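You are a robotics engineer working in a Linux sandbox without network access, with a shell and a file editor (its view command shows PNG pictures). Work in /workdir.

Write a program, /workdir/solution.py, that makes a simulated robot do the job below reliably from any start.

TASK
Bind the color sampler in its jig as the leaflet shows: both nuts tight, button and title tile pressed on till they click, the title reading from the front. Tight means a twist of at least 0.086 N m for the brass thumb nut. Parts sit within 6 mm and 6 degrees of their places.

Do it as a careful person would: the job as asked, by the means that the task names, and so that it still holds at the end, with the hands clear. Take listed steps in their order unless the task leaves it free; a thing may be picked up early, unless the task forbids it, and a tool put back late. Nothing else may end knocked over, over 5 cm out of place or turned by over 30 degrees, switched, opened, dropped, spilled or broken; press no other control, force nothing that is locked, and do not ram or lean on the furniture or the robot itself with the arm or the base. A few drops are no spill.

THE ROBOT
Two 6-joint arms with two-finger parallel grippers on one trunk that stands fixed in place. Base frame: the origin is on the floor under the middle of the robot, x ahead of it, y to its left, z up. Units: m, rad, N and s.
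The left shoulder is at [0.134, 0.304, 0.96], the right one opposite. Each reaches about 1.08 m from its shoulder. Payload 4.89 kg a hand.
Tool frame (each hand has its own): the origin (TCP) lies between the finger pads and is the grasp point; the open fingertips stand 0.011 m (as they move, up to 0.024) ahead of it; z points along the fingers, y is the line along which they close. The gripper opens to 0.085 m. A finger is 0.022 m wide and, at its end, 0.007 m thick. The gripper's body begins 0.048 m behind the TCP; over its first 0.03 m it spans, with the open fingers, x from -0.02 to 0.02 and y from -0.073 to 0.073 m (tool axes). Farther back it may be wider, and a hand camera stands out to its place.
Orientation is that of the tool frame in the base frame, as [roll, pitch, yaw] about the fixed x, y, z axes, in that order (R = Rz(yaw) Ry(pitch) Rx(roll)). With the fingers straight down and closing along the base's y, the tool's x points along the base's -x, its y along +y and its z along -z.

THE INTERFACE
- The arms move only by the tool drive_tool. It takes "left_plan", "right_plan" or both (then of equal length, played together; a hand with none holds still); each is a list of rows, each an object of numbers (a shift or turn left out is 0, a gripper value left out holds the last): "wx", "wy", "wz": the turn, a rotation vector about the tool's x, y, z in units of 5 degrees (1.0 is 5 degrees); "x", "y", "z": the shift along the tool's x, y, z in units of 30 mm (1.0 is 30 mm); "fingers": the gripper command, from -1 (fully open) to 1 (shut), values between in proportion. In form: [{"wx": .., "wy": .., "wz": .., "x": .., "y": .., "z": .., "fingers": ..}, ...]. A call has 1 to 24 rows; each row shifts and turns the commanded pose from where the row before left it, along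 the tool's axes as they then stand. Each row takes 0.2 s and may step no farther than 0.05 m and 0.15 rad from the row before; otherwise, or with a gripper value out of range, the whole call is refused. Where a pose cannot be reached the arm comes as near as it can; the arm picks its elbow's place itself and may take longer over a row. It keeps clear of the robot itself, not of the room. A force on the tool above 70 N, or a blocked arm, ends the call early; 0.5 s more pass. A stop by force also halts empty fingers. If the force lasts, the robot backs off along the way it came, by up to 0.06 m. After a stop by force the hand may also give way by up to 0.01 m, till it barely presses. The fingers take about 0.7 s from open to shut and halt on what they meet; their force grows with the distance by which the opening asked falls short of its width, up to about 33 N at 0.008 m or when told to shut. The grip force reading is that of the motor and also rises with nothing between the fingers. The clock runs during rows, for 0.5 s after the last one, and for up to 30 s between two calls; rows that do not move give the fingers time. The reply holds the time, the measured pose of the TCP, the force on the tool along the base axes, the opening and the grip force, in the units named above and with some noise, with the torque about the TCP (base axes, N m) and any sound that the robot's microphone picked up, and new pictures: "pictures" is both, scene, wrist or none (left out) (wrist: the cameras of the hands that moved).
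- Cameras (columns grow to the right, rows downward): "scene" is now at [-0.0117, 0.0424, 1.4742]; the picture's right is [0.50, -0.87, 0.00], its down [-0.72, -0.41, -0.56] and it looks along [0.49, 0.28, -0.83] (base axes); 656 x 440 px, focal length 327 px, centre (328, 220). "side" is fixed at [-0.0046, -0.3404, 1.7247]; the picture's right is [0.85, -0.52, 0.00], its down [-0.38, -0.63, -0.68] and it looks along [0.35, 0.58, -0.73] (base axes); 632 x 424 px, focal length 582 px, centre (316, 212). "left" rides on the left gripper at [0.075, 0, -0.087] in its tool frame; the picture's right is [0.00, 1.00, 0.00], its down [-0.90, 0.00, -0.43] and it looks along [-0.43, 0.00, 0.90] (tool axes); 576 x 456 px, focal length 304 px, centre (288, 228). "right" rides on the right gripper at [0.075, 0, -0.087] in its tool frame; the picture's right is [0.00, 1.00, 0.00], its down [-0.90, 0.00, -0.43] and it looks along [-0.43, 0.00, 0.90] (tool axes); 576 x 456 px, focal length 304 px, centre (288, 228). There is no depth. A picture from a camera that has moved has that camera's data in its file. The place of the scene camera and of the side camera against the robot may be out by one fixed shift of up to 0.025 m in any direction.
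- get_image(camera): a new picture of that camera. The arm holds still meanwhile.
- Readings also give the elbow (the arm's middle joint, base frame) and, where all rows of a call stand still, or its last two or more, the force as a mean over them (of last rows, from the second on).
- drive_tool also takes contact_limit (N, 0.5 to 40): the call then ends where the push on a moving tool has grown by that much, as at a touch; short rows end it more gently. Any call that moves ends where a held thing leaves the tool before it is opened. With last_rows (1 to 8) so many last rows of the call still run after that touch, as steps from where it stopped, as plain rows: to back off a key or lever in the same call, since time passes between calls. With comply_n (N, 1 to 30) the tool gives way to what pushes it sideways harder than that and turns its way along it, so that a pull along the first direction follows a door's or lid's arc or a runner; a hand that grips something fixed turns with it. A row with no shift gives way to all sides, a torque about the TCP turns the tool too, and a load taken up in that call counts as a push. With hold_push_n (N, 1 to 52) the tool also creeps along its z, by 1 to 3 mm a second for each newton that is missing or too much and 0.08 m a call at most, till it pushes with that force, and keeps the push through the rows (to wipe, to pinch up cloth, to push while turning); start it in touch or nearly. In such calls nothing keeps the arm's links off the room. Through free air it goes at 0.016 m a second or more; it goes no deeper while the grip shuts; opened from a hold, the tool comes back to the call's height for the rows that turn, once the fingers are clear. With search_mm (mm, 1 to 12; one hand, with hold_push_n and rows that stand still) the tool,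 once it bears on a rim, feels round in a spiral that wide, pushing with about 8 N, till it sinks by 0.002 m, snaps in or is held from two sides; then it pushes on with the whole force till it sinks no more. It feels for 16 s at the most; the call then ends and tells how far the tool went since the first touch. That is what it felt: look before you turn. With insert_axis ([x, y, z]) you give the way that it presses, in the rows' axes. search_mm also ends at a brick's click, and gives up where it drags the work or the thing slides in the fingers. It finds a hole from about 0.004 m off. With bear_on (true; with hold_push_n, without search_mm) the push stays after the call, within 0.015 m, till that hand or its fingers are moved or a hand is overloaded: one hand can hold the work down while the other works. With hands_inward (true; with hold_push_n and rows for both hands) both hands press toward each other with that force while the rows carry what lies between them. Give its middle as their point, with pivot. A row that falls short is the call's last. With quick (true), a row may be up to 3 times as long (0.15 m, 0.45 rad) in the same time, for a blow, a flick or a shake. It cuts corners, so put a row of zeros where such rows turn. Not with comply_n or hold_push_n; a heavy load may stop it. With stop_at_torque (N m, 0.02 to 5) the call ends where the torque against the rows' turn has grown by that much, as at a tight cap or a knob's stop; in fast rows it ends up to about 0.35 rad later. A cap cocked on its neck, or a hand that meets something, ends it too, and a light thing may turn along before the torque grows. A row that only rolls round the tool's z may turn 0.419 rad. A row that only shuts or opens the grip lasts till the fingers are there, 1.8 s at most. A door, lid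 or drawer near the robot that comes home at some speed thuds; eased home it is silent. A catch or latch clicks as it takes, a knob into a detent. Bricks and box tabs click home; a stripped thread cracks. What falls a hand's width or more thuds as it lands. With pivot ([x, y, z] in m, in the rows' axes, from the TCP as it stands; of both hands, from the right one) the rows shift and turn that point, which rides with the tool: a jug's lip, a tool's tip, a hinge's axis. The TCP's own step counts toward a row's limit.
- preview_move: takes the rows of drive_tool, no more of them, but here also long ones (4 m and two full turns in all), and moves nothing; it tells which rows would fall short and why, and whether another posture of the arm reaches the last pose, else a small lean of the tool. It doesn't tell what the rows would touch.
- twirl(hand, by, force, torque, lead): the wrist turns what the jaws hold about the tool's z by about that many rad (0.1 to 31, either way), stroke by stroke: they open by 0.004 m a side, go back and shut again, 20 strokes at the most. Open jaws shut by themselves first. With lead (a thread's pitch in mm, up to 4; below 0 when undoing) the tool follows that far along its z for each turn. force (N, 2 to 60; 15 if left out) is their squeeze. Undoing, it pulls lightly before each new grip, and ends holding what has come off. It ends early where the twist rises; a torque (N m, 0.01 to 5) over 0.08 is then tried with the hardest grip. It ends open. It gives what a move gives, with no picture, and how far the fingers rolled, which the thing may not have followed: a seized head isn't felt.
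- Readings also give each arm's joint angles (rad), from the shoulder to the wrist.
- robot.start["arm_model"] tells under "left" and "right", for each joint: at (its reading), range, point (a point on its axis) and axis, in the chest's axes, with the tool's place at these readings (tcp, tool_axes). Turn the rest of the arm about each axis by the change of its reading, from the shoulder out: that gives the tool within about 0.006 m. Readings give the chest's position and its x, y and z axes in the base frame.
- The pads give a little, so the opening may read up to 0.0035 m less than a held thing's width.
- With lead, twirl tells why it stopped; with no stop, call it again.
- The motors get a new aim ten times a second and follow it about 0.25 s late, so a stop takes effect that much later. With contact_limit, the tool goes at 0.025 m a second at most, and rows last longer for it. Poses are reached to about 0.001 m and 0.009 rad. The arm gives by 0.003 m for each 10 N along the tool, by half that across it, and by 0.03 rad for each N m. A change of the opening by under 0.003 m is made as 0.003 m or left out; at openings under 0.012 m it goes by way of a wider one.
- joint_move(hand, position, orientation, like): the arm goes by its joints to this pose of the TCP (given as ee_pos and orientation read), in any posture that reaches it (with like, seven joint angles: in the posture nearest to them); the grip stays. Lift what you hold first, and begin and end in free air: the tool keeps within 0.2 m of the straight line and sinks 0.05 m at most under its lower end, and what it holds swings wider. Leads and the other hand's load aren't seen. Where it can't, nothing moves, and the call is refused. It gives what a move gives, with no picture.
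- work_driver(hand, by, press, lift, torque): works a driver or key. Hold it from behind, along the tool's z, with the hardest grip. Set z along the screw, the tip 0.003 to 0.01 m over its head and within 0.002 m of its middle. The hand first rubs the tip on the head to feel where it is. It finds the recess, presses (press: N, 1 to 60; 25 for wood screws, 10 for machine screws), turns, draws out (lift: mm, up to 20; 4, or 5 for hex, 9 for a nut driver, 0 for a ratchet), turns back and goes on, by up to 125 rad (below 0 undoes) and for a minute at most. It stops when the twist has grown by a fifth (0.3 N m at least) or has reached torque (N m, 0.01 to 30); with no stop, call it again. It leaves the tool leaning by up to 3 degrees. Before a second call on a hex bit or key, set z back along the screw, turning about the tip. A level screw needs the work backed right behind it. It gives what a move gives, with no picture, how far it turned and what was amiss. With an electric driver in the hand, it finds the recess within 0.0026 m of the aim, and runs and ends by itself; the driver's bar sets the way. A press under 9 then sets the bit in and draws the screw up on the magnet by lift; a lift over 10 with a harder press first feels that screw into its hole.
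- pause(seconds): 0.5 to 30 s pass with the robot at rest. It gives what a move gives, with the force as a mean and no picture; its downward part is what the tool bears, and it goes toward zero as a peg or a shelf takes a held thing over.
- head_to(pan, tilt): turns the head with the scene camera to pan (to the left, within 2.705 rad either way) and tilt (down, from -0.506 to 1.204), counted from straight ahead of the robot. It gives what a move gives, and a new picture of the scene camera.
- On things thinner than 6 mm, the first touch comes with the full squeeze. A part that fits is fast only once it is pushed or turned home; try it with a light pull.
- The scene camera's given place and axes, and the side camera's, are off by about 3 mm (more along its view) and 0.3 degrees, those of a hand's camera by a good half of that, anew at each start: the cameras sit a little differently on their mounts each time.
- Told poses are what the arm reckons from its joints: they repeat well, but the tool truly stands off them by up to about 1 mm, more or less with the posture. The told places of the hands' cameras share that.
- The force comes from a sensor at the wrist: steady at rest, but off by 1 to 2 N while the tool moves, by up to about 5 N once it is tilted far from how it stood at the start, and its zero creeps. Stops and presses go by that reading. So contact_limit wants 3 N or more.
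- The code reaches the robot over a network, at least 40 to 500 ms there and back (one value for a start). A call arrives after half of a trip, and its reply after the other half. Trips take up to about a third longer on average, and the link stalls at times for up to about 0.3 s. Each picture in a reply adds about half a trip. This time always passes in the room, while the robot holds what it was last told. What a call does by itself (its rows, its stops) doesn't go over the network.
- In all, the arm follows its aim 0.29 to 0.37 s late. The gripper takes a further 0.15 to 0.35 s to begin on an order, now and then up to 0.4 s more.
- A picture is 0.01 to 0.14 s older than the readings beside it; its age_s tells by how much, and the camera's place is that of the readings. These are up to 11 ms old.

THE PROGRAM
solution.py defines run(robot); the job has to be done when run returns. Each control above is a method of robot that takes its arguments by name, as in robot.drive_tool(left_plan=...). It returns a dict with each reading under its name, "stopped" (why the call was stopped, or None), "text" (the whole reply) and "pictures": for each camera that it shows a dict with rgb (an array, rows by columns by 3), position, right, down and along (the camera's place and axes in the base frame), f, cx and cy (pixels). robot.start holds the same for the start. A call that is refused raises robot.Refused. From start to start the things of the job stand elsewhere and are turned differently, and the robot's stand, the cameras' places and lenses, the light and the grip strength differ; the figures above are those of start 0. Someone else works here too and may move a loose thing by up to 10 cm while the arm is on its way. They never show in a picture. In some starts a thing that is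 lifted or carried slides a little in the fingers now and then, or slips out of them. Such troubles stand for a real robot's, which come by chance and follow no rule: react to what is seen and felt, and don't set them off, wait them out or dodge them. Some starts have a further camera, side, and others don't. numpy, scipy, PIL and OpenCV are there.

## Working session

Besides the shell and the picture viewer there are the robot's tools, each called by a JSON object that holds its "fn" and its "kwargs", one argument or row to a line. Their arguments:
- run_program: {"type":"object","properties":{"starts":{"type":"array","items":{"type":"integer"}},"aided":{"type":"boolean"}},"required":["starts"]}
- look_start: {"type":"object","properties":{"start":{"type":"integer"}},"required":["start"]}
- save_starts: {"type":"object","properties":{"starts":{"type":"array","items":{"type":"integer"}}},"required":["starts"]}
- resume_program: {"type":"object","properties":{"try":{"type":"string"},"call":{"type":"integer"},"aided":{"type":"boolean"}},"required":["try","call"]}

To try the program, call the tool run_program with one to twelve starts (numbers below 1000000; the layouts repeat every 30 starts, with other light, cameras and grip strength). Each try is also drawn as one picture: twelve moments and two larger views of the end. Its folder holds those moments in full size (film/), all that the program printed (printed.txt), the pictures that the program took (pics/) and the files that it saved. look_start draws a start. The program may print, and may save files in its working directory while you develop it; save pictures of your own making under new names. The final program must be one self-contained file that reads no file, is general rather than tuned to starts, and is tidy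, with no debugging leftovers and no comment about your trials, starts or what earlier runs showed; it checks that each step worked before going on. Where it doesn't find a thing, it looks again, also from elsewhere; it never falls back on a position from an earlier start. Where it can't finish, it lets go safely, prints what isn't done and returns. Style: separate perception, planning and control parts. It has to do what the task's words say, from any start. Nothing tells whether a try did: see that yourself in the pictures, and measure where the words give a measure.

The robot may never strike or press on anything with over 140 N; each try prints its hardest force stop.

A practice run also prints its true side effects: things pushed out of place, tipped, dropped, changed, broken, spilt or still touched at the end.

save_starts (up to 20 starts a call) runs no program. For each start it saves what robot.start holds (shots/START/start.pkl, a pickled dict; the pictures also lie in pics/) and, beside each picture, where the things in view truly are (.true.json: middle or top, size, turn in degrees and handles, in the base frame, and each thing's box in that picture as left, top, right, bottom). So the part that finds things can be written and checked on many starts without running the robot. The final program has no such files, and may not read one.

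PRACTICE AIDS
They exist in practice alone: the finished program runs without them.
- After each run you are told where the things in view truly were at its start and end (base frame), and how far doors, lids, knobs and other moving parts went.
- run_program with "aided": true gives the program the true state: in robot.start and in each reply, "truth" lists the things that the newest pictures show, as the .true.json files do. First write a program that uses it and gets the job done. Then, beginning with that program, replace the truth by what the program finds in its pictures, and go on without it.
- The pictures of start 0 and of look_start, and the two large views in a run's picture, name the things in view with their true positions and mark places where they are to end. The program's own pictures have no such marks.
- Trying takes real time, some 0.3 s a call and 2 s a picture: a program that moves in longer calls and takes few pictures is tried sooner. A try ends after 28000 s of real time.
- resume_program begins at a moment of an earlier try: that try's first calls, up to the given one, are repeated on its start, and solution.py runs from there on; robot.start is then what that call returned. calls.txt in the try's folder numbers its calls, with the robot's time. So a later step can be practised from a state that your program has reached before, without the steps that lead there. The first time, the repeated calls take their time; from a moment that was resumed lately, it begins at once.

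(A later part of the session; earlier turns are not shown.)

View /workdir/view/a.png

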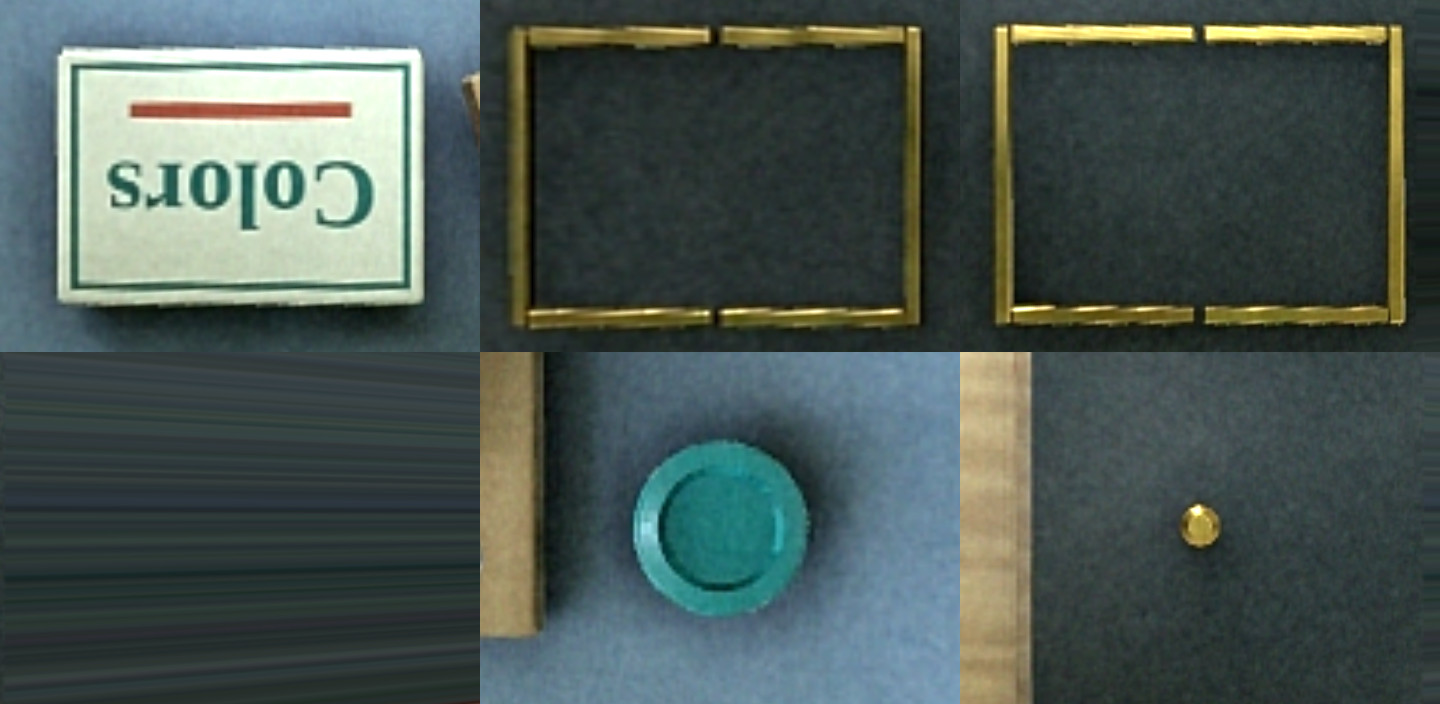

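```bash
cd /workdir && ls -la . dev dev/src runs && cat dev/build.py dev/lib.py dev/ds.py dev/geo.py && cat dev/src/0_head.py dev/src/1_model.py
```

```text
.:
total 56
drwxr-xr-x  8 agent agent  4096 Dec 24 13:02 .
drwxr-xr-x 22 root  root   4096 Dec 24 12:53 ..
drwxr-xr-x  3 agent agent  4096 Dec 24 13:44 dev
drwxr-xr-x  2 agent agent  4096 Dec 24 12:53 pics
drwxr-xr-x 25 agent agent  4096 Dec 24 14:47 runs
drwxr-xr-x 32 agent agent  4096 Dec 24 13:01 shots
-rw-r--r--  1 agent agent 21703 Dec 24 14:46 solution.py
drwxr-xr-x  3 agent agent  4096 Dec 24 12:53 start0
drwxr-xr-x  2 agent agent  4096 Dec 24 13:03 view

dev:
total 44
drwxr-xr-x 3 agent agent 4096 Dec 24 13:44 .
drwxr-xr-x 8 agent agent 4096 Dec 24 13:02 ..
-rw-r--r-- 1 agent agent 1462 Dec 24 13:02 base.py
-rw-r--r-- 1 agent agent  392 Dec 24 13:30 build.py
-rw-r--r-- 1 agent agent  277 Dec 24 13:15 crop.py
-rw-r--r-- 1 agent agent  433 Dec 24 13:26 ds.py
-rw-r--r-- 1 agent agent 1489 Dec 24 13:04 geo.py
-rw-r--r-- 1 agent agent 3272 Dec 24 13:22 jigfit.py
-rw-r--r-- 1 agent agent  639 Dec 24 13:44 lib.py
-rw-r--r-- 1 agent agent  645 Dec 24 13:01 mont.py
drwxr-xr-x 2 agent agent 4096 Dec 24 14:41 src

dev/src:
total 56
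drwxr-xr-x 2 agent agent 4096 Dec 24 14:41 .
drwxr-xr-x 3 agent agent 4096 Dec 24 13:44 ..
-rw-r--r-- 1 agent agent 2750 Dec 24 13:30 0_head.py
-rw-r--r-- 1 agent agent 3120 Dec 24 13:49 1_model.py
-rw-r--r-- 1 agent agent 7673 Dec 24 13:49 2_see.py
-rw-r--r-- 1 agent agent 5505 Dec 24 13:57 5_hand.py
-rw-r--r-- 1 agent agent  207 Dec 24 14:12 shim.py
-rw-r--r-- 1 agent agent 4183 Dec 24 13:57 t1.py
-rw-r--r-- 1 agent agent 1214 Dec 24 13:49 t2.py
-rw-r--r-- 1 agent agent 2448 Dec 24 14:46 t3.py
-rw-r--r-- 1 agent agent 2544 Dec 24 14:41 t4.py

runs:
total 100
drwxr-xr-x 25 agent agent 4096 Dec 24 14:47 .
drwxr-xr-x  8 agent agent 4096 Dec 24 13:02 ..
drwxr-xr-x  4 agent agent 4096 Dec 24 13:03 003_start0
drwxr-xr-x  4 agent agent 4096 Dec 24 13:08 004_start0
drwxr-xr-x  4 agent agent 4096 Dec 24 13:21 005_start0
drwxr-xr-x  4 agent agent 4096 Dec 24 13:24 006_start35
drwxr-xr-x  4 agent agent 4096 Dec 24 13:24 006_start36
drwxr-xr-x  4 agent agent 4096 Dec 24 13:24 006_start37
drwxr-xr-x  4 agent agent 4096 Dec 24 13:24 006_start40
drwxr-xr-x  4 agent agent 4096 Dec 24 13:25 006_start42
drwxr-xr-x  4 agent agent 4096 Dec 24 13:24 006_start44
drwxr-xr-x  4 agent agent 4096 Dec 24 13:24 006_start46
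drwxr-xr-x  4 agent agent 4096 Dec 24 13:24 006_start47
drwxr-xr-x  4 agent agent 4096 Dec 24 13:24 006_start50
drwxr-xr-x  4 agent agent 4096 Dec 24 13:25 006_start52
drwxr-xr-x  4 agent agent 4096 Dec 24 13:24 006_start57
drwxr-xr-x  4 agent agent 4096 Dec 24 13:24 006_start58
drwxr-xr-x  4 agent agent 4096 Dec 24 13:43 007_start0
drwxr-xr-x  4 agent agent 4096 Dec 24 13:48 008_start0
drwxr-xr-x  4 agent agent 4096 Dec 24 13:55 009_start0
drwxr-xr-x  4 agent agent 4096 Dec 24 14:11 010_start0
drwxr-xr-x  4 agent agent 4096 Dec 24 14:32 011_start0
drwxr-xr-x  4 agent agent 4096 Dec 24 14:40 012_start0
drwxr-xr-x  4 agent agent 4096 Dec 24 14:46 013_start0
drwxr-xr-x  4 agent agent 4096 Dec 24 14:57 014_start0
import sys,glob,os
os.chdir('/workdir/dev/src')
args=sys.argv[1:]; final='final' in args; args=[a for a in args if a!='final']
parts=sorted(glob.glob('[0-9]_*.py'))
s=''.join(open(f).read() for f in parts+args)
if final: s=''.join(l for l in s.splitlines(True) if '#DBG' not in l)
open('/workdir/solution.py','w').write(s); compile(s,'solution.py','exec'); print(len(s.splitlines()),'lines')
import sys,glob,pickle,types,numpy as np,cv2
sys.path.insert(0,'/workdir/dev')
from mont import mont
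def S():
    s=''.join(open(f).read() for f in sorted(glob.glob('/workdir/dev/src/[0-9]_*.py')))
    m=types.ModuleType('sol'); sys.modules['sol']=m; exec(compile(s,'sol','exec'),m.__dict__); m.dbg=lambda *a:None; m.keep=lambda *a:None
    return m
def kept(run):
    out=[]
    with open(f'/workdir/runs/{run}/keep.pkl','rb') as f:
        while True:
            try: out.append(pickle.load(f))
            except EOFError: return out
def bgr(v): return np.clip(v.rgb if hasattr(v,'rgb') else v,0,255).astype(np.uint8)[...,::-1].copy()
import pickle,sys,numpy as np,cv2
sys.path.insert(0,'/workdir/dev')
from mont import mont
def ds(s):
    return pickle.load(open(f'/workdir/runs/006_start{s}/data.pkl','rb'))
if __name__=='__main__':
    d=ds(int(sys.argv[1])); idx=[int(a) for a in sys.argv[3:]]
    mont([d[i][1]['pictures']['left']['rgb'][...,::-1] for i in idx],int(sys.argv[2]),'view/a.png',[d[i][0] for i in idx])
    print([(i,t) for i,(t,_) in enumerate(d)])
import numpy as np,cv2,pickle,json,glob
def proj(c,P):
    P=np.asarray(P,float)-np.asarray(c['position'])
    z=P@np.asarray(c['along'])
    return np.stack([c['cx']+c['f']*(P@np.asarray(c['right']))/z,c['cy']+c['f']*(P@np.asarray(c['down']))/z],-1)
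def ray(c,uv):
    uv=np.asarray(uv,float)
    return np.asarray(c['along'])+((uv[...,0:1]-c['cx'])*np.asarray(c['right'])+(uv[...,1:2]-c['cy'])*np.asarray(c['down']))/c['f']
def back(c,uv,z):
    d=ray(c,uv); p=np.asarray(c['position'])
    return p+d*((z-p[2])/d[...,2:3])
def top(c,z,x0,x1,y0,y1,res):
    # rows: x decreasing, cols: y decreasing
    xs=np.arange(x1,x0,-res); ys=np.arange(y1,y0,-res)
    X,Y=np.meshgrid(xs,ys,indexing='ij')
    uv=proj(c,np.stack([X,Y,np.full_like(X,z)],-1)).astype(np.float32)-0.5
    return cv2.remap(c['rgb'],uv[...,0],uv[...,1],cv2.INTER_CUBIC)
def tri(cs,uvs):
    A=np.zeros((3,3));b=np.zeros(3)
    for c,uv in zip(cs,uvs):
        d=ray(c,uv);d/=np.linalg.norm(d);M=np.eye(3)-np.outer(d,d);A+=M;b+=M@np.asarray(c['position'])
    P=np.linalg.solve(A,b)
    return P,[np.round(proj(c,P)-uv,1) for c,uv in zip(cs,uvs)]
def load(f):
    c=json.load(open(f[:-4]+'.json')); c={k:(np.array(v) if isinstance(v,list) else v) for k,v in c.items()}
    c['rgb']=cv2.imread(f)[...,::-1].copy(); return c
def truth(s):
    T={}
    for f in glob.glob(f'/workdir/shots/{s}/pics/*.true.json'):
        for t in json.load(open(f))['things']: T[(t['name'],tuple(t['centre']))]=t
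    return list(T.values())
"""Binds the colour sampler in its jig with the left arm and its hand camera."""
from dataclasses import dataclass, replace

import cv2
import numpy as np
from scipy.ndimage import gaussian_filter1d
from scipy.optimize import least_squares
from scipy.spatial.transform import Rotation
import pickle  #DBG
np.set_printoptions(precision=4, suppress=True, linewidth=170)  #DBG
def dbg(*a):  #DBG
    with open('log.txt', 'a') as f: print(*a, file=f)  #DBG
def keep(tag, obj):  #DBG
    with open('keep.pkl', 'ab') as f: pickle.dump((tag, obj), f)  #DBG

MM = 0.001
UP = np.array([0.0, 0.0, 1.0])
FINGERS_DOWN = np.diag([1.0, -1.0, -1.0])


# ======================================================================== geometry

def turn(vector):
    return Rotation.from_rotvec(vector).as_matrix()


def wrap(angle):
    return (angle + np.pi) % (2 * np.pi) - np.pi


@dataclass
class Pose:
    """A frame: its origin p and its axes as the columns of R."""
    p: np.ndarray
    R: np.ndarray

    @staticmethod
    def level(p, heading):
        return Pose(np.array(p, float), turn(UP * heading))

    def __matmul__(self, other):
        return Pose(self.p + self.R @ other.p, self.R @ other.R)

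    def inverse(self):
        return Pose(-self.R.T @ self.p, self.R.T)

    def apply(self, points):
        return np.asarray(points, float) @ self.R.T + self.p

    def shifted(self, shift):
        return Pose(self.p + shift, self.R)

    def at_height(self, z):
        return Pose(np.array([self.p[0], self.p[1], z]), self.R)

    def nudged(self, change):
        """Shifted along and turned about its own axes by the six numbers of change."""
        return self @ Pose(np.asarray(change[:3], float), turn(change[3:6]))

    @property
    def heading(self):
        """The turn about the vertical that is left when the lean is taken out."""
        return self.split()[0]

    @property
    def lean(self):
        return float(np.linalg.norm(self.split()[1]))

    def split(self):
        """The heading, and the level rotation vector that leans the frame off the vertical."""
        axis = self.R[:, 2] * np.sign(self.R[2, 2])
        hinge = np.cross(UP, axis)
        size = np.linalg.norm(hinge)
        lean = hinge * (np.arctan2(size, axis[2]) / size if size > 1e-9 else 1.0)
        ahead = turn(-lean) @ self.R[:, 0]
        return float(np.arctan2(ahead[1], ahead[0])), lean
    def __repr__(self): return f'<{(self.p*1e3).round(2)} h{np.degrees(self.heading):.2f} lean{np.degrees(self.split()[1][:2]).round(2)}>'  #DBG


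def tool_pose(p, heading, lean=(0.0, 0.0, 0.0)):
    """Fingers down, with the camera's side of the hand towards the heading."""
    return Pose(np.array(p, float), turn(lean) @ turn(UP * heading) @ FINGERS_DOWN)


# ======================================================================== the kit and the hand

TABLE_Z = 0.74
RACK_HEIGHT = 13.5 * MM
PLATE = 3 * MM
PLATE_LENGTH, PLATE_WIDTH, SPACER_LENGTH = 160 * MM, 58 * MM, 24 * MM
HOLE_ALONG, HOLE_ACROSS, HOLE_RADIUS = 68 * MM, 19 * MM, 3 * MM
JIG_HEIGHT = 12 * MM
POST_HEIGHT, POST_RADIUS = 44 * MM, 2.5 * MM
STUD_ALONG = -58 * MM

SHOULDER = np.array([0.134, 0.304])
FULL_OPENING = 85 * MM
CAMERA_ON_TOOL = Pose(np.array([75.0, 0.0, -86.3]) * MM, turn([0, -0.4445, 0]) @ turn(UP * np.pi / 2))


def tip_reach(opening):
    """How far the fingertips stand ahead of the TCP at this opening."""
    return np.interp(opening / MM, [0, 21, 32, 58, 68, 85], [25.0, 25.3, 24.4, 20.8, 17.9, 12.1]) * MM


@dataclass
class Outline:
    """Points on a part's upper edges, the outward normal there and the height of the wall below."""
    points: np.ndarray
    normals: np.ndarray
    walls: np.ndarray

    def __add__(self, other):
        return Outline(np.vstack([self.points, other.points]), np.vstack([self.normals, other.normals]),
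                       np.concatenate([self.walls, other.walls]))


def edge(start, end, wall, spacing=2.5 * MM):
    """A straight edge with the material on its left."""
    start, end = np.array(start, float), np.array(end, float)
    length = np.linalg.norm(end - start)
    count = max(2, int(length / spacing))
    along = np.linspace(1.5 * MM, length - 1.5 * MM, count)[:, None] / length
    normal = np.cross(end - start, UP) / length
    return Outline(start + along * (end - start), np.tile(normal, (count, 1)), np.full(count, wall))


def rectangle(length, width, wall, z=0.0, spacing=2.5 * MM):
    corners = [(a * length / 2, b * width / 2, z) for a, b in ((1, -1), (1, 1), (-1, 1), (-1, -1))]
    sides = [edge(corners[i], corners[(i + 1) % 4], wall, spacing) for i in range(4)]
    return sum(sides[1:], sides[0])


def circle(centre, radius, wall, hole=False, count=20):
    angles = np.linspace(0, 2 * np.pi, count, endpoint=False)
    out = np.column_stack([np.cos(angles), np.sin(angles), np.zeros(count)])
    return Outline(np.array(centre) + radius * out, -out if hole else out, np.full(count, wall))


def plate_outline(length, hole_along):
    outline = rectangle(length, PLATE_WIDTH, PLATE, spacing=2 * MM)
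    for side in (1, -1):
        outline += circle((hole_along, side * HOLE_ACROSS, 0), HOLE_RADIUS, PLATE, hole=True)
    return outline


def jig_outline():
    """The jig's frame lies in the middle of the back cover's top, with x towards the posts."""
    outline = rectangle(220 * MM, 100 * MM, 8 * MM, z=-4 * MM, spacing=4 * MM)
    x, y, gap = 80.5 * MM, 29.5 * MM, 21 * MM
    for s in (1, -1):
        outline += edge((s * x, s * y, 0), (s * x, -s * y, 0), 0.0)
        outline += edge((-s * x, s * y, 0), (-s * gap, s * y, 0), 0.0)
        outline += edge((s * gap, s * y, 0), (s * x, s * y, 0), 0.0)
    return outline


def posts_outline():
    tips = [circle((HOLE_ALONG, s * HOLE_ACROSS, POST_HEIGHT - 1 * MM), POST_RADIUS, 20 * MM, count=32)
            for s in (1, -1)]
    return tips[0] + tips[1]
```

```bash
cd /workdir && cat dev/src/2_see.py dev/src/5_hand.py
```

```text
# ======================================================================== perception: pictures and edges

class View:
    """One picture with its camera; mount is the correction to the camera's told place."""

    def __init__(self, picture, mount=np.zeros(6), opening=None):
        axes = np.column_stack([picture['right'], picture['down'], picture['along']])
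        self.told = Pose(np.array(picture['position'], float), Rotation.from_matrix(axes).as_matrix())
        self.camera = self.told.nudged(mount)
        self.tool = self.told @ CAMERA_ON_TOOL.inverse()
        self.rgb = np.asarray(picture['rgb'], np.float32)
        self.focal = picture['f']
        self.centre = np.array([picture['cx'], picture['cy']]) - 0.5
        self.clear = np.zeros(self.rgb.shape[:2], np.uint8)
        self.clear[3:-3, 3:-3] = 1
        if opening is not None:
            self._hide_gripper(opening)

    def _hide_gripper(self, opening):
        inner, tip = opening / 2 - 1.2 * MM, tip_reach(opening) + 1.5 * MM
        blocks = [[(x, y, z) for x in (-40 * MM, 14 * MM) for y in (-70 * MM, 70 * MM) for z in (-48 * MM, -60 * MM)]]
        for side in (1, -1):
            knuckle = tip - 40 * MM
            blocks.append([(x, side * y, z) for x in (-12 * MM, 12 * MM) for y in (inner, inner + 12 * MM)
                           for z in (tip, knuckle)])
            blocks.append([(x, side * y, z) for x in (-20 * MM, 20 * MM)
                           for y, z in ((inner + 1 * MM, knuckle), (inner + 32 * MM, knuckle + 4 * MM),
                                        (min(inner, 14 * MM), -50 * MM), (80 * MM, -50 * MM))])
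        for corners in blocks:
            pixels = np.rint(self.project(self.tool.apply(corners))).astype(np.int32)
            cv2.fillConvexPoly(self.clear, cv2.convexHull(pixels), 0)

    def project(self, points, camera=None):
        camera = camera or self.camera
        local = (np.asarray(points) - camera.p) @ camera.R
        return local[..., :2] / np.maximum(local[..., 2:], 1e-3) * self.focal + self.centre

    def on_plane(self, pixels, z):
        slope = (np.asarray(pixels, float) - self.centre) / self.focal
        rays = np.concatenate([slope, np.ones_like(slope[..., :1])], -1) @ self.camera.R.T
        return self.camera.p + rays * (z - self.camera.p[2]) / rays[..., 2:]

    def sample(self, pixels):
        pixels = np.asarray(pixels, np.float32)
        return cv2.remap(self.rgb, pixels[..., 0], pixels[..., 1], cv2.INTER_LINEAR,
                         borderMode=cv2.BORDER_REPLICATE)

    def shows(self, pixels):
        column, row = np.moveaxis(np.rint(pixels).astype(int), -1, 0)
        rows, columns = self.clear.shape
        return self.clear[np.clip(row, 0, rows - 1), np.clip(column, 0, columns - 1)] > 0


@dataclass
class EdgeMatch:
    """The outline points that a view should show, and the picture's edge found near each."""
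    points: np.ndarray
    found: np.ndarray
    across: np.ndarray
    weight: np.ndarray

    def misses(self, view, pose, camera=None):
        return ((view.project(pose.apply(self.points), camera) - self.found) * self.across).sum(1)


def match_edges(view, outline, pose, reach):
    """Looks for the sharpest change of colour within reach pixels across each outline point."""
    points, normals = pose.apply(outline.points), outline.normals @ pose.R.T
    pixels = view.project(points)
    along = view.project(points + 1e-4 * np.cross(pose.R[:, 2], normals)) - pixels
    along /= np.linalg.norm(along, axis=1, keepdims=True) + 1e-12
    across = np.column_stack([along[:, 1], -along[:, 0]])
    across *= np.sign(((view.project(points + 1e-4 * normals) - pixels) * across).sum(1))[:, None]
    wall = ((view.project(points - outline.walls[:, None] * pose.R[:, 2]) - pixels) * across).sum(1)
    use = view.shows(pixels) & (wall < 0.7)
    if use.sum() < 4:
        return EdgeMatch(np.zeros((0, 3)), np.zeros((0, 2)), np.zeros((0, 2)), np.zeros(0))
    pixels, along, across = pixels[use], along[use], across[use]
    offsets = np.arange(-reach - 3, reach + 3.01, 0.25)
    line = pixels[:, None] + offsets[None, :, None] * across[:, None]
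    profile = sum(view.sample(line + k * along[:, None]) for k in (-1, 0, 1)) / 3
    slope = np.linalg.norm(gaussian_filter1d(profile, 2.8, axis=1, order=1), axis=2)[:, 11:-11] * 4
    offsets = offsets[11:-11]
    peaks = (slope[:, 1:-1] >= slope[:, :-2]) & (slope[:, 1:-1] >= slope[:, 2:])
    nearness = np.exp(-0.5 * (offsets[1:-1] / reach) ** 2)
    best = np.argmax(slope[:, 1:-1] * peaks * nearness, axis=1) + 1
    each = np.arange(len(best))
    before, peak, after = slope[each, best - 1], slope[each, best], slope[each, best + 1]
    offset = offsets[best] + 0.125 * np.clip((after - before) / (2 * peak - before - after + 1e-6), -1, 1)
    weight = np.clip((peak - 1.5) / 4, 0, 1) * peaks[each, best - 1]
    return EdgeMatch(outline.points[use], pixels + offset[:, None] * across, across, weight)


@dataclass
class Fit:
    """A fitted pose, the share of the expected edge points that agree with it, and their number."""
    pose: Pose
    support: float
    count: int


def robust_solve(residuals, x, reach):
    """Least squares in which points far from their edge count little and x is drawn towards zero."""
    size = len(x)
    for _ in range(4):
        misses, weight = residuals(x)
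        scale = np.sqrt(weight / (1 + (misses / (0.25 * reach)) ** 2))
        slopes = np.column_stack([(residuals(x + 0.01 * step)[0] - misses) / 0.01 for step in np.eye(size)])
        matrix = np.vstack([slopes * scale[:, None], np.eye(size)])
        x = x - np.linalg.lstsq(matrix, np.concatenate([misses * scale, x]), rcond=None)[0]
    return x


def edge_support(views, matches, pose):
    good = [(np.abs(m.misses(v, pose)) < 0.7) & (m.weight > 0.1) for v, m in zip(views, matches)]
    good = np.concatenate(good)
    return (float(good.mean()) if len(good) else 0.0), len(good)


def fit_outline(views, outline, guess, freedom, reaches=(6, 3, 2, 1.5)):
    """Fits a part's pose to the pictures; freedom tells how far each of its six numbers may stray."""
    freedom = np.asarray(freedom, float)
    total = np.zeros(6)
    for reach in reaches:
        matches = [match_edges(view, outline, guess.nudged(total * freedom), reach) for view in views]
        weight = np.concatenate([m.weight for m in matches])

        def residuals(x):
            pose = guess.nudged(x * freedom)
            return np.concatenate([m.misses(v, pose) for v, m in zip(views, matches)]), weight

        total = robust_solve(residuals, total, reach)
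    pose = guess.nudged(total * freedom)
    return Fit(pose, *edge_support(views, matches, pose))


def calibrate(views, jig):
    """Fits the jig's place and the camera's seat on the hand together; the jig's height is given."""
    freedom = np.array([5 * MM] * 3 + [0.01] * 3 + [20 * MM, 20 * MM, 0.1])
    outline, total = jig_outline(), np.zeros(9)

    def unpack(x):
        x = x * freedom
        return x[:6], jig.nudged([x[6], x[7], 0, 0, 0, x[8]])

    for reach in (8, 5, 3, 2, 1.5):
        matches = [match_edges(view, outline, unpack(total)[1], reach) for view in views]
        weight = np.concatenate([m.weight for m in matches])

        def residuals(x):
            mount, pose = unpack(x)
            return np.concatenate([m.misses(v, pose, v.told.nudged(mount)) for v, m in zip(views, matches)]), weight

        total = robust_solve(residuals, total, reach)
        for view in views:
            view.camera = view.told.nudged(unpack(total)[0])
    mount, pose = unpack(total)
    return mount, Fit(pose, *edge_support(views, matches, pose))


# ======================================================================== control: the arm

def wound(pose):
    """The pose's heading, counted so that no turn between two such headings meets the wrist's stop."""
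    dx, dy = pose.p[:2] - SHOULDER
    bearing = np.arctan2(dy, dx)
    return bearing + (pose.heading - bearing) % (2 * np.pi)


class Hand:
    """The left arm, its gripper and its camera. Poses are in the frame of the camera's told places."""

    def __init__(self, robot):
        self.robot = robot
        self.mount = np.zeros(6)
        self.fingers = -1.0
        self.offset = View(robot.start['pictures']['left']).tool.p - np.array(robot.start['left_ee_pos'])
        self.aim = None
        self._note(robot.start)

    def _note(self, reply):
        """Takes in a reply. The next move starts from the measured place and the commanded attitude."""
        self.reply = reply
        self.pose = Pose(np.array(reply['left_ee_pos']) + self.offset,
                         Rotation.from_euler('xyz', reply['left_orientation']).as_matrix())
        self.force = np.array(reply['left_force'], float)
        self.opening = reply['left_gripper_width']
        self.squeeze = reply['left_finger_force']
        follows = self.aim is not None and Rotation.from_matrix(self.pose.R @ self.aim.R.T).magnitude() < 0.02
        self.aim = Pose(self.pose.p, self.aim.R if follows else self.pose.R)
        dbg(f"    t{reply['t']:.1f}", self.pose, 'F', self.force, reply['left_ft_torque'], 'w', self.opening, self.squeeze, (reply['stopped'] or '')[:200].replace('the force on the tool changed by as much as was asked; the commanded pose now lies on the row\'s line, as far along as the tool got', 'touch'), *[l for l in reply['text'].splitlines() if not l.startswith(('left_','right_','t:','chest','head','truth','left joints','stopped in'))])  #DBG
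        return reply

    def _row(self, start, end):
        step = start.inverse() @ end
        x, y, z = step.p / (30 * MM)
        wx, wy, wz = Rotation.from_matrix(step.R).as_rotvec() / np.radians(5)
        row = dict(x=x, y=y, z=z, wx=wx, wy=wy, wz=wz, fingers=self.fingers)
        return {key: float(value) for key, value in row.items()}

    @staticmethod
    def _between(start, end, step):
        h0, h1, lean0, lean1 = wound(start), wound(end), start.split()[1], end.split()[1]
        swing = abs(h1 - h0) + np.linalg.norm(lean1 - lean0)
        count = max(1, int(np.ceil(max(np.linalg.norm(end.p - start.p) / step, swing / 0.14) - 1e-6)))
        return [tool_pose(start.p + (end.p - start.p) * t, h0 + (h1 - h0) * t, lean0 + (lean1 - lean0) * t)
                for t in np.arange(1, count + 1) / count]

    def _drive(self, poses, **options):
        """Sends the poses as rows; tells whether all of them were played."""
        last = self.aim
        for first in range(0, len(poses), 24):
            batch = poses[first:first + 24]
            rows = [self._row(a, b) for a, b in zip([last] + batch, batch)]
            last = self.aim = batch[-1]
            dbg(f'  drive n{len(rows)}', last, options or '')  #DBG
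            self._note(self.robot.drive_tool(left_plan=rows, **options))
            if self.reply['stopped']:
                return False
            if 'hold_push_n' not in options and np.linalg.norm(self.pose.p - last.p) > 15 * MM:
                return False
        return True

    def move(self, *goals, step=40 * MM, **options):
        """Goes through the goals in straight lines; tells whether it got to the last."""
        poses, start = [], self.aim
        for goal in goals:
            poses += self._between(start, goal, step)
            start = goal
        return self._drive(poses, **options)

    def rest(self, rows=2):
        self._drive([self.aim] * rows)

    def sink(self, depth, limit, step=1 * MM):
        """Goes straight down until a touch of limit newtons; tells whether the way was free."""
        return self.move(self.aim.shifted(-UP * depth), step=step, contact_limit=limit)

    def settle(self, point, target, tolerance=0.25 * MM):
        """Brings a point of the tool's frame over the target, always from one side, as the joints stick."""
        for _ in range(5):
            miss = (target - self.pose.apply(point)) * [1, 1, 0]
            dbg('   miss', miss * 1e3)  #DBG
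            if np.linalg.norm(miss) < tolerance:
                return
            goal = self.aim.shifted(miss)
            self._drive([goal.shifted(np.array([3, 3, 0]) * MM)] * 3 + [goal] * 4)

    def circle(self, radius, push):
        """Circles twice about where it stands while it pushes down lightly."""
        radii = radius * np.minimum(1.0, np.minimum(np.arange(1, 23) / 4, np.arange(21, -1, -1) / 2))
        angles = np.arange(22) * np.pi / 4.5
        shifts = radii[:, None] * np.column_stack([np.cos(angles), np.sin(angles), np.zeros(22)])
        self._drive([self.aim.shifted(shift) for shift in shifts], hold_push_n=push)

    def set_opening(self, opening):
        self.fingers = float(np.clip(1 - 2 * opening / FULL_OPENING, -1, 1))
        self.rest(4)

    def look(self):
        reply = self.robot.get_image(camera='left')
        self.truth = reply.get('truth')  #DBG
        keep('view', (reply['pictures']['left'], self.pose.p, self.pose.R, self.opening, self.mount, self.truth))  #DBG
        self.shots = getattr(self, 'shots', -1) + 1; dbg('  view', self.shots)  #DBG
        return View(reply['pictures']['left'], self.mount, self.opening)
```

```bash
cd /workdir && for f in t1.py t3.py t4.py shim.py; do echo "#### $f"; cat dev/src/$f 2>/dev/null || cat dev/$f; done
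```

```text
#### t1.py
LEAF = plate_outline(PLATE_LENGTH, HOLE_ALONG)
SPACER = plate_outline(SPACER_LENGTH, 0.0)
LOOSE = [10*MM, 10*MM, 3*MM, 0.03, 0.03, 0.2]

def servo(hand, point_in_tool, target, tol=0.2*MM, tries=4):
    for _ in range(tries):
        miss = target - hand.pose.apply(point_in_tool)
        miss[2] = 0
        dbg('   miss', miss*1e3)
        if np.linalg.norm(miss) < tol: return
        goal = hand.aim.shifted(miss)
        hand.move(goal.shifted(UP*4*MM), goal.shifted(UP*4*MM), goal, step=2*MM)

def run(robot):
    hand = Hand(robot)
    T = {}
    def note(tr):
        for t in tr or []: T[(t['name'], tuple(t['centre']))] = t
    note(robot.start['truth'])
    fc = [t for t in T.values() if t['name'] == 'black front cover'][0]['centre']
    jig = Pose.level([0.49, fc[1] + 0.285, TABLE_Z + JIG_HEIGHT], np.pi/2)
    H = np.pi/2
    views = []
    for dp, h in (([0.03, 0, 0.118], 2*H), ([0, 0.02, 0.118], 3*H), ([0, -0.02, 0.118], H), ([0, 0, 0.07], H)):
        hand.move(tool_pose(jig.p + dp, h)); views.append(hand.look()); note(hand.truth)
    hand.set_opening(20*MM); hand.look()
    hand.move(tool_pose(jig.p + UP*(tip_reach(hand.opening)+6*MM), H))
    hand.move(tool_pose(jig.p + UP*(tip_reach(hand.opening)-6*MM), H), step=1*MM, contact_limit=4)
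    dbg('touch z', hand.pose.p[2] - tip_reach(hand.opening))
    hand.move(tool_pose(jig.p + UP*0.075, H)); hand.set_opening(70*MM)
    hand.mount, f = calibrate(views, jig); jig = f.pose
    dbg('mount', hand.mount*1e3, f)
    v = hand.look()
    posts = fit_outline([v], posts_outline(), jig, [2*MM, 2*MM, 0.3*MM, 0, 0, 0.002], (3,2,1.5)); dbg('posts', posts)
    spacers = [t for t in T.values() if 'spacer' in t['name']]
    order = []
    for i, n in enumerate(['blue', 'green', 'yellow', 'orange', 'red', 'black']):
        order.append([t for t in T.values() if t['name'].startswith(n) and t['centre'][2] < 0.8 and 'back' not in t['name']][0])
        if i < 5: order.append(spacers[i])
    for level, t in enumerate(order):
        dbg('=====', t)
        leaf = t['size'][0] > 0.1
        outline, along = (LEAF, HOLE_ALONG) if leaf else (SPACER, 0.0)
        part = Pose.level([*t['centre'][:2], 0.757], np.radians(t['yaw']) + np.pi)
        hand.move(hand.aim.at_height(0.84), tool_pose(part.apply([along-0.068, 0, 0.075]), part.heading))
        f = fit_outline([hand.look()], outline, part, LOOSE); dbg('part', f); part = f.pose
        grip = tool_pose(part.p + UP*(tip_reach(PLATE_WIDTH) - PLATE - 1.5*MM), part.heading)
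        hand.move(grip.shifted(UP*15*MM)); hand.move(grip, step=5*MM, contact_limit=6)
        hand.set_opening(0)
        held = hand.pose.inverse() @ part
        goal = jig.nudged([HOLE_ALONG - along, 0, POST_HEIGHT + PLATE + 3*MM, 0, 0, 0])
        hand.move(hand.aim.at_height(0.835), (goal @ held.inverse()).at_height(0.835), step=25*MM); hand.rest()
        def inhand(tag):
            v = hand.look(); f = fit_outline([v], outline, v.tool @ held, LOOSE); dbg(tag, f, v.tool.inverse() @ f.pose)
            return v.tool.inverse() @ f.pose
        held = inhand('carried')
        hand.move(goal @ held.inverse(), step=4*MM)
        a = level*2.4
        target = posts.pose.apply([HOLE_ALONG, 0, 0]) + 1.0*MM*np.array([np.cos(a), np.sin(a), 0])*(level<9)
        hand.settle(held.apply([along, 0, -PLATE]), target)
        inhand('hover')
        seat = jig.p[2] + level*PLATE
        def gap(): return hand.pose.apply(held.apply([along, 0, -PLATE]))[2] - seat
        for k, radius in enumerate((0.8, 1.2, 1.6, 2.0, 0)):
            hand.sink(gap() - 1*MM, 3, 1.5*MM); dbg('GAP', k, gap()*1e3)
            if gap() < 2.0*MM or not radius: break
            hand.circle(radius*MM, 3); dbg('GAPc', k, gap()*1e3)
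            inhand('circled')
            if gap() < 2.0*MM: break
        z = seat + PLATE + 2.5*MM
        hand.set_opening(70*MM)
        hand.move(hand.aim.at_height(0.83), step=15*MM)
        hand.move(tool_pose(jig.p + UP*0.078, H))
        v = hand.look(); f = fit_outline([v], outline, goal.at_height(z-2.5*MM), LOOSE, (3,2,1.5)); dbg('placed', f)
        dbg('posts', fit_outline([v], posts_outline(), jig, [2*MM, 2*MM, 0.3*MM, 0, 0, 0.002], (3,2,1.5)))
#### t3.py
LEAF = plate_outline(PLATE_LENGTH, HOLE_ALONG)
NUT = circle((0,0,0), 7*MM, 11*MM, count=40) + circle((0,0,0), 2.5*MM, 11*MM, hole=True)
def run(robot):
    robot = Shim(robot); hand = Hand(robot); H=np.pi/2
    hand.mount = np.array([-1.8066,1.625,-0.9526,-0.7393,-1.6211,-0.3057])*1e-3
    jig = Pose.level([0.4893,0.3656,0.752], H)
    hand.move(tool_pose(jig.p+UP*0.085,H)); hand.rest()
    v = hand.look()
    posts = fit_outline([v], posts_outline(), jig, [2*MM, 2*MM, 0.3*MM, 0, 0, 0.01], (3,2,1.5)); dbg('posts', posts)
    for side, xy, h in ((1,(0.468,0.484),H),):
        nut = Pose.level([*xy, 0.751], h)
        hand.set_opening(28*MM)
        hand.move(hand.aim.at_height(0.84), tool_pose(nut.apply([-0.075,0,0.075]),h)); hand.rest()
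        f = fit_outline([hand.look()], NUT, nut, [5*MM,5*MM,0.5*MM,0,0,0]); dbg('nut', f); nut = f.pose
        grip = tool_pose(nut.p + [0,4*MM,0] + UP*(tip_reach(14*MM) - 7.5*MM), h)
        hand.move(grip.at_height(0.83), grip.shifted(UP*12*MM)); hand.settle(np.zeros(3), grip.p, 0.8*MM); hand.sink(hand.pose.p[2]-grip.p[2], 5, 3*MM)
        hand.set_opening(0); v = hand.look(); held = v.tool.inverse() @ nut; dbg('held', held)
        target = posts.pose.apply([HOLE_ALONG, side*HOLE_ACROSS, POST_HEIGHT])
        goal = tool_pose(target + [0,4*MM,0] + UP*(held.p[2] + 11*MM + 3*MM), H)
        hand.move(hand.aim.at_height(0.845), goal.at_height(0.845), goal, step=25*MM); hand.rest()
        v = hand.look(); v.clear[:]=1
        f = fit_outline([v], NUT, v.tool @ held, [2*MM,2*MM,0.3*MM,0,0,0], (4,3,2,1.5)); dbg('inhand', f, v.tool.inverse() @ f.pose)
        held = v.tool.inverse() @ f.pose; hand.settle(held.p, target, 0.35*MM)
        hand.sink(14*MM, 3); dbg('nut bottom', hand.pose.p[2]-held.p[2]-11*MM)
        hand.look(); hand.set_opening(24*MM); hand.move(hand.aim.at_height(0.7945+0.0252)); hand.settle(np.zeros(3), target, 0.4*MM); hand.look(); dbg([(t['centre'],t['yaw'],t['tilt']) for t in hand.truth if 'nut' in t['name']])
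        for by, tq in ((31,0.12),(31,0.12),(3,0.12),(3,0.16)):
            dbg('twirl'); r = hand._note(robot.twirl(hand='left', by=by, lead=1.0, torque=tq)); 
            hand.look(); dbg([(t['centre'],t['yaw'],t['tilt']) for t in hand.truth if 'nut' in t['name']])
    hand.move(hand.aim.at_height(0.85)); hand.move(tool_pose(jig.p+UP*0.09,H)); hand.rest(); hand.look()
    hand.move(tool_pose(jig.apply([0.08,0,0.085]),H)); hand.rest(); hand.look()
#### t4.py
LEAF = plate_outline(PLATE_LENGTH, HOLE_ALONG)
BUTTON = circle((0,0,0), 11*MM, 9*MM, count=48)
TILE = rectangle(46*MM, 32*MM, 8*MM, spacing=1.5*MM)
def run(robot):
    robot = Shim(robot); hand = Hand(robot); H=np.pi/2
    hand.mount = np.array([-1.8066,1.625,-0.9526,-0.7393,-1.6211,-0.3057])*1e-3
    jig = Pose.level([0.4893,0.3656,0.752], H)
    def tr(n): dbg([(t['centre'],t['yaw'],t['tilt'],t['foot_top_z']) for t in hand.truth if n in t['name']])
    vs=[]
    for a in (0,-0.075,-0.133):
        hand.move(tool_pose(jig.apply([a,0,0.09]),H)); hand.rest(); vs.append(hand.look())
    f = fit_outline(vs, LEAF, jig.shifted(UP*0.033), [2*MM,2*MM,1*MM,.02,.02,.03],(3,2,1.5)); dbg('cover', f); cover=f.pose
    for name, xy, h, outline, height, width, along in (('button',(0.563,0.269),2*H,BUTTON,9.5*MM,22*MM,STUD_ALONG),('tile',(0.444,0.224),np.radians(74),TILE,8*MM,32*MM,0)):
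        part = Pose.level([*xy, TABLE_Z+height], h)
        hand.set_opening(width+14*MM)
        hand.move(hand.aim.at_height(0.84), tool_pose(part.apply([-0.075,0,0.085]),h)); hand.rest()
        f = fit_outline([hand.look()], outline, part, [5*MM,5*MM,2*MM,0,0,0.1*(name=='tile')]); dbg(name, f); part = f.pose; h=part.heading
        grip = tool_pose(part.at_height(TABLE_Z + 3*MM + tip_reach(width)).p, h)
        hand.move(grip.at_height(0.83), grip.shifted(UP*12*MM)); hand.settle(np.zeros(3), grip.p, 0.8*MM); hand.sink(hand.pose.p[2]-grip.p[2], 5, 3*MM)
        hand.set_opening(0); held = hand.pose.inverse() @ part; dbg('held', held)
        target = cover.apply([along,0,0])
        goal = Pose.level(target + UP*(height + 10*MM), cover.heading) @ held.inverse()
        hand.move(hand.aim.at_height(0.845), goal.at_height(0.845), goal, step=25*MM); hand.rest()
        v = hand.look(); v.clear[:]=1
        f = fit_outline([v], outline, v.tool @ held, [2*MM,2*MM,0.3*MM,0,0,0.05*(name=='tile')], (4,3,2,1.5)); held=v.tool.inverse() @ f.pose; dbg('inhand', f, held)
        hand.move(Pose.level(target + UP*(height + 10*MM), cover.heading) @ held.inverse())
        hand.settle(held.p, target, 0.35*MM)
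        def gap(): dbg('GAP', (hand.pose.apply(held.p)[2]-height-cover.p[2])*1e3)
        hand.sink(14*MM, 4); gap(); hand.look(); tr(name)
        for push in (6,12,18,24,30):
            hand._drive([hand.aim]*8, hold_push_n=push); gap()
            if 'click' in hand.reply['text']: dbg(hand.reply.keys()); break
        hand.look(); tr(name)
        hand.set_opening(width+10*MM); hand.move(hand.aim.at_height(0.85)); hand.look(); tr(name)
#### shim.py
class Shim:  #DBG
    def __init__(s, robot):  #DBG
        s.r = robot; s.start = robot.drive_tool(left_plan=[dict(x=0.0)]*3, pictures='wrist')  #DBG
    def __getattr__(s, k): return getattr(s.r, k)  #DBG
```

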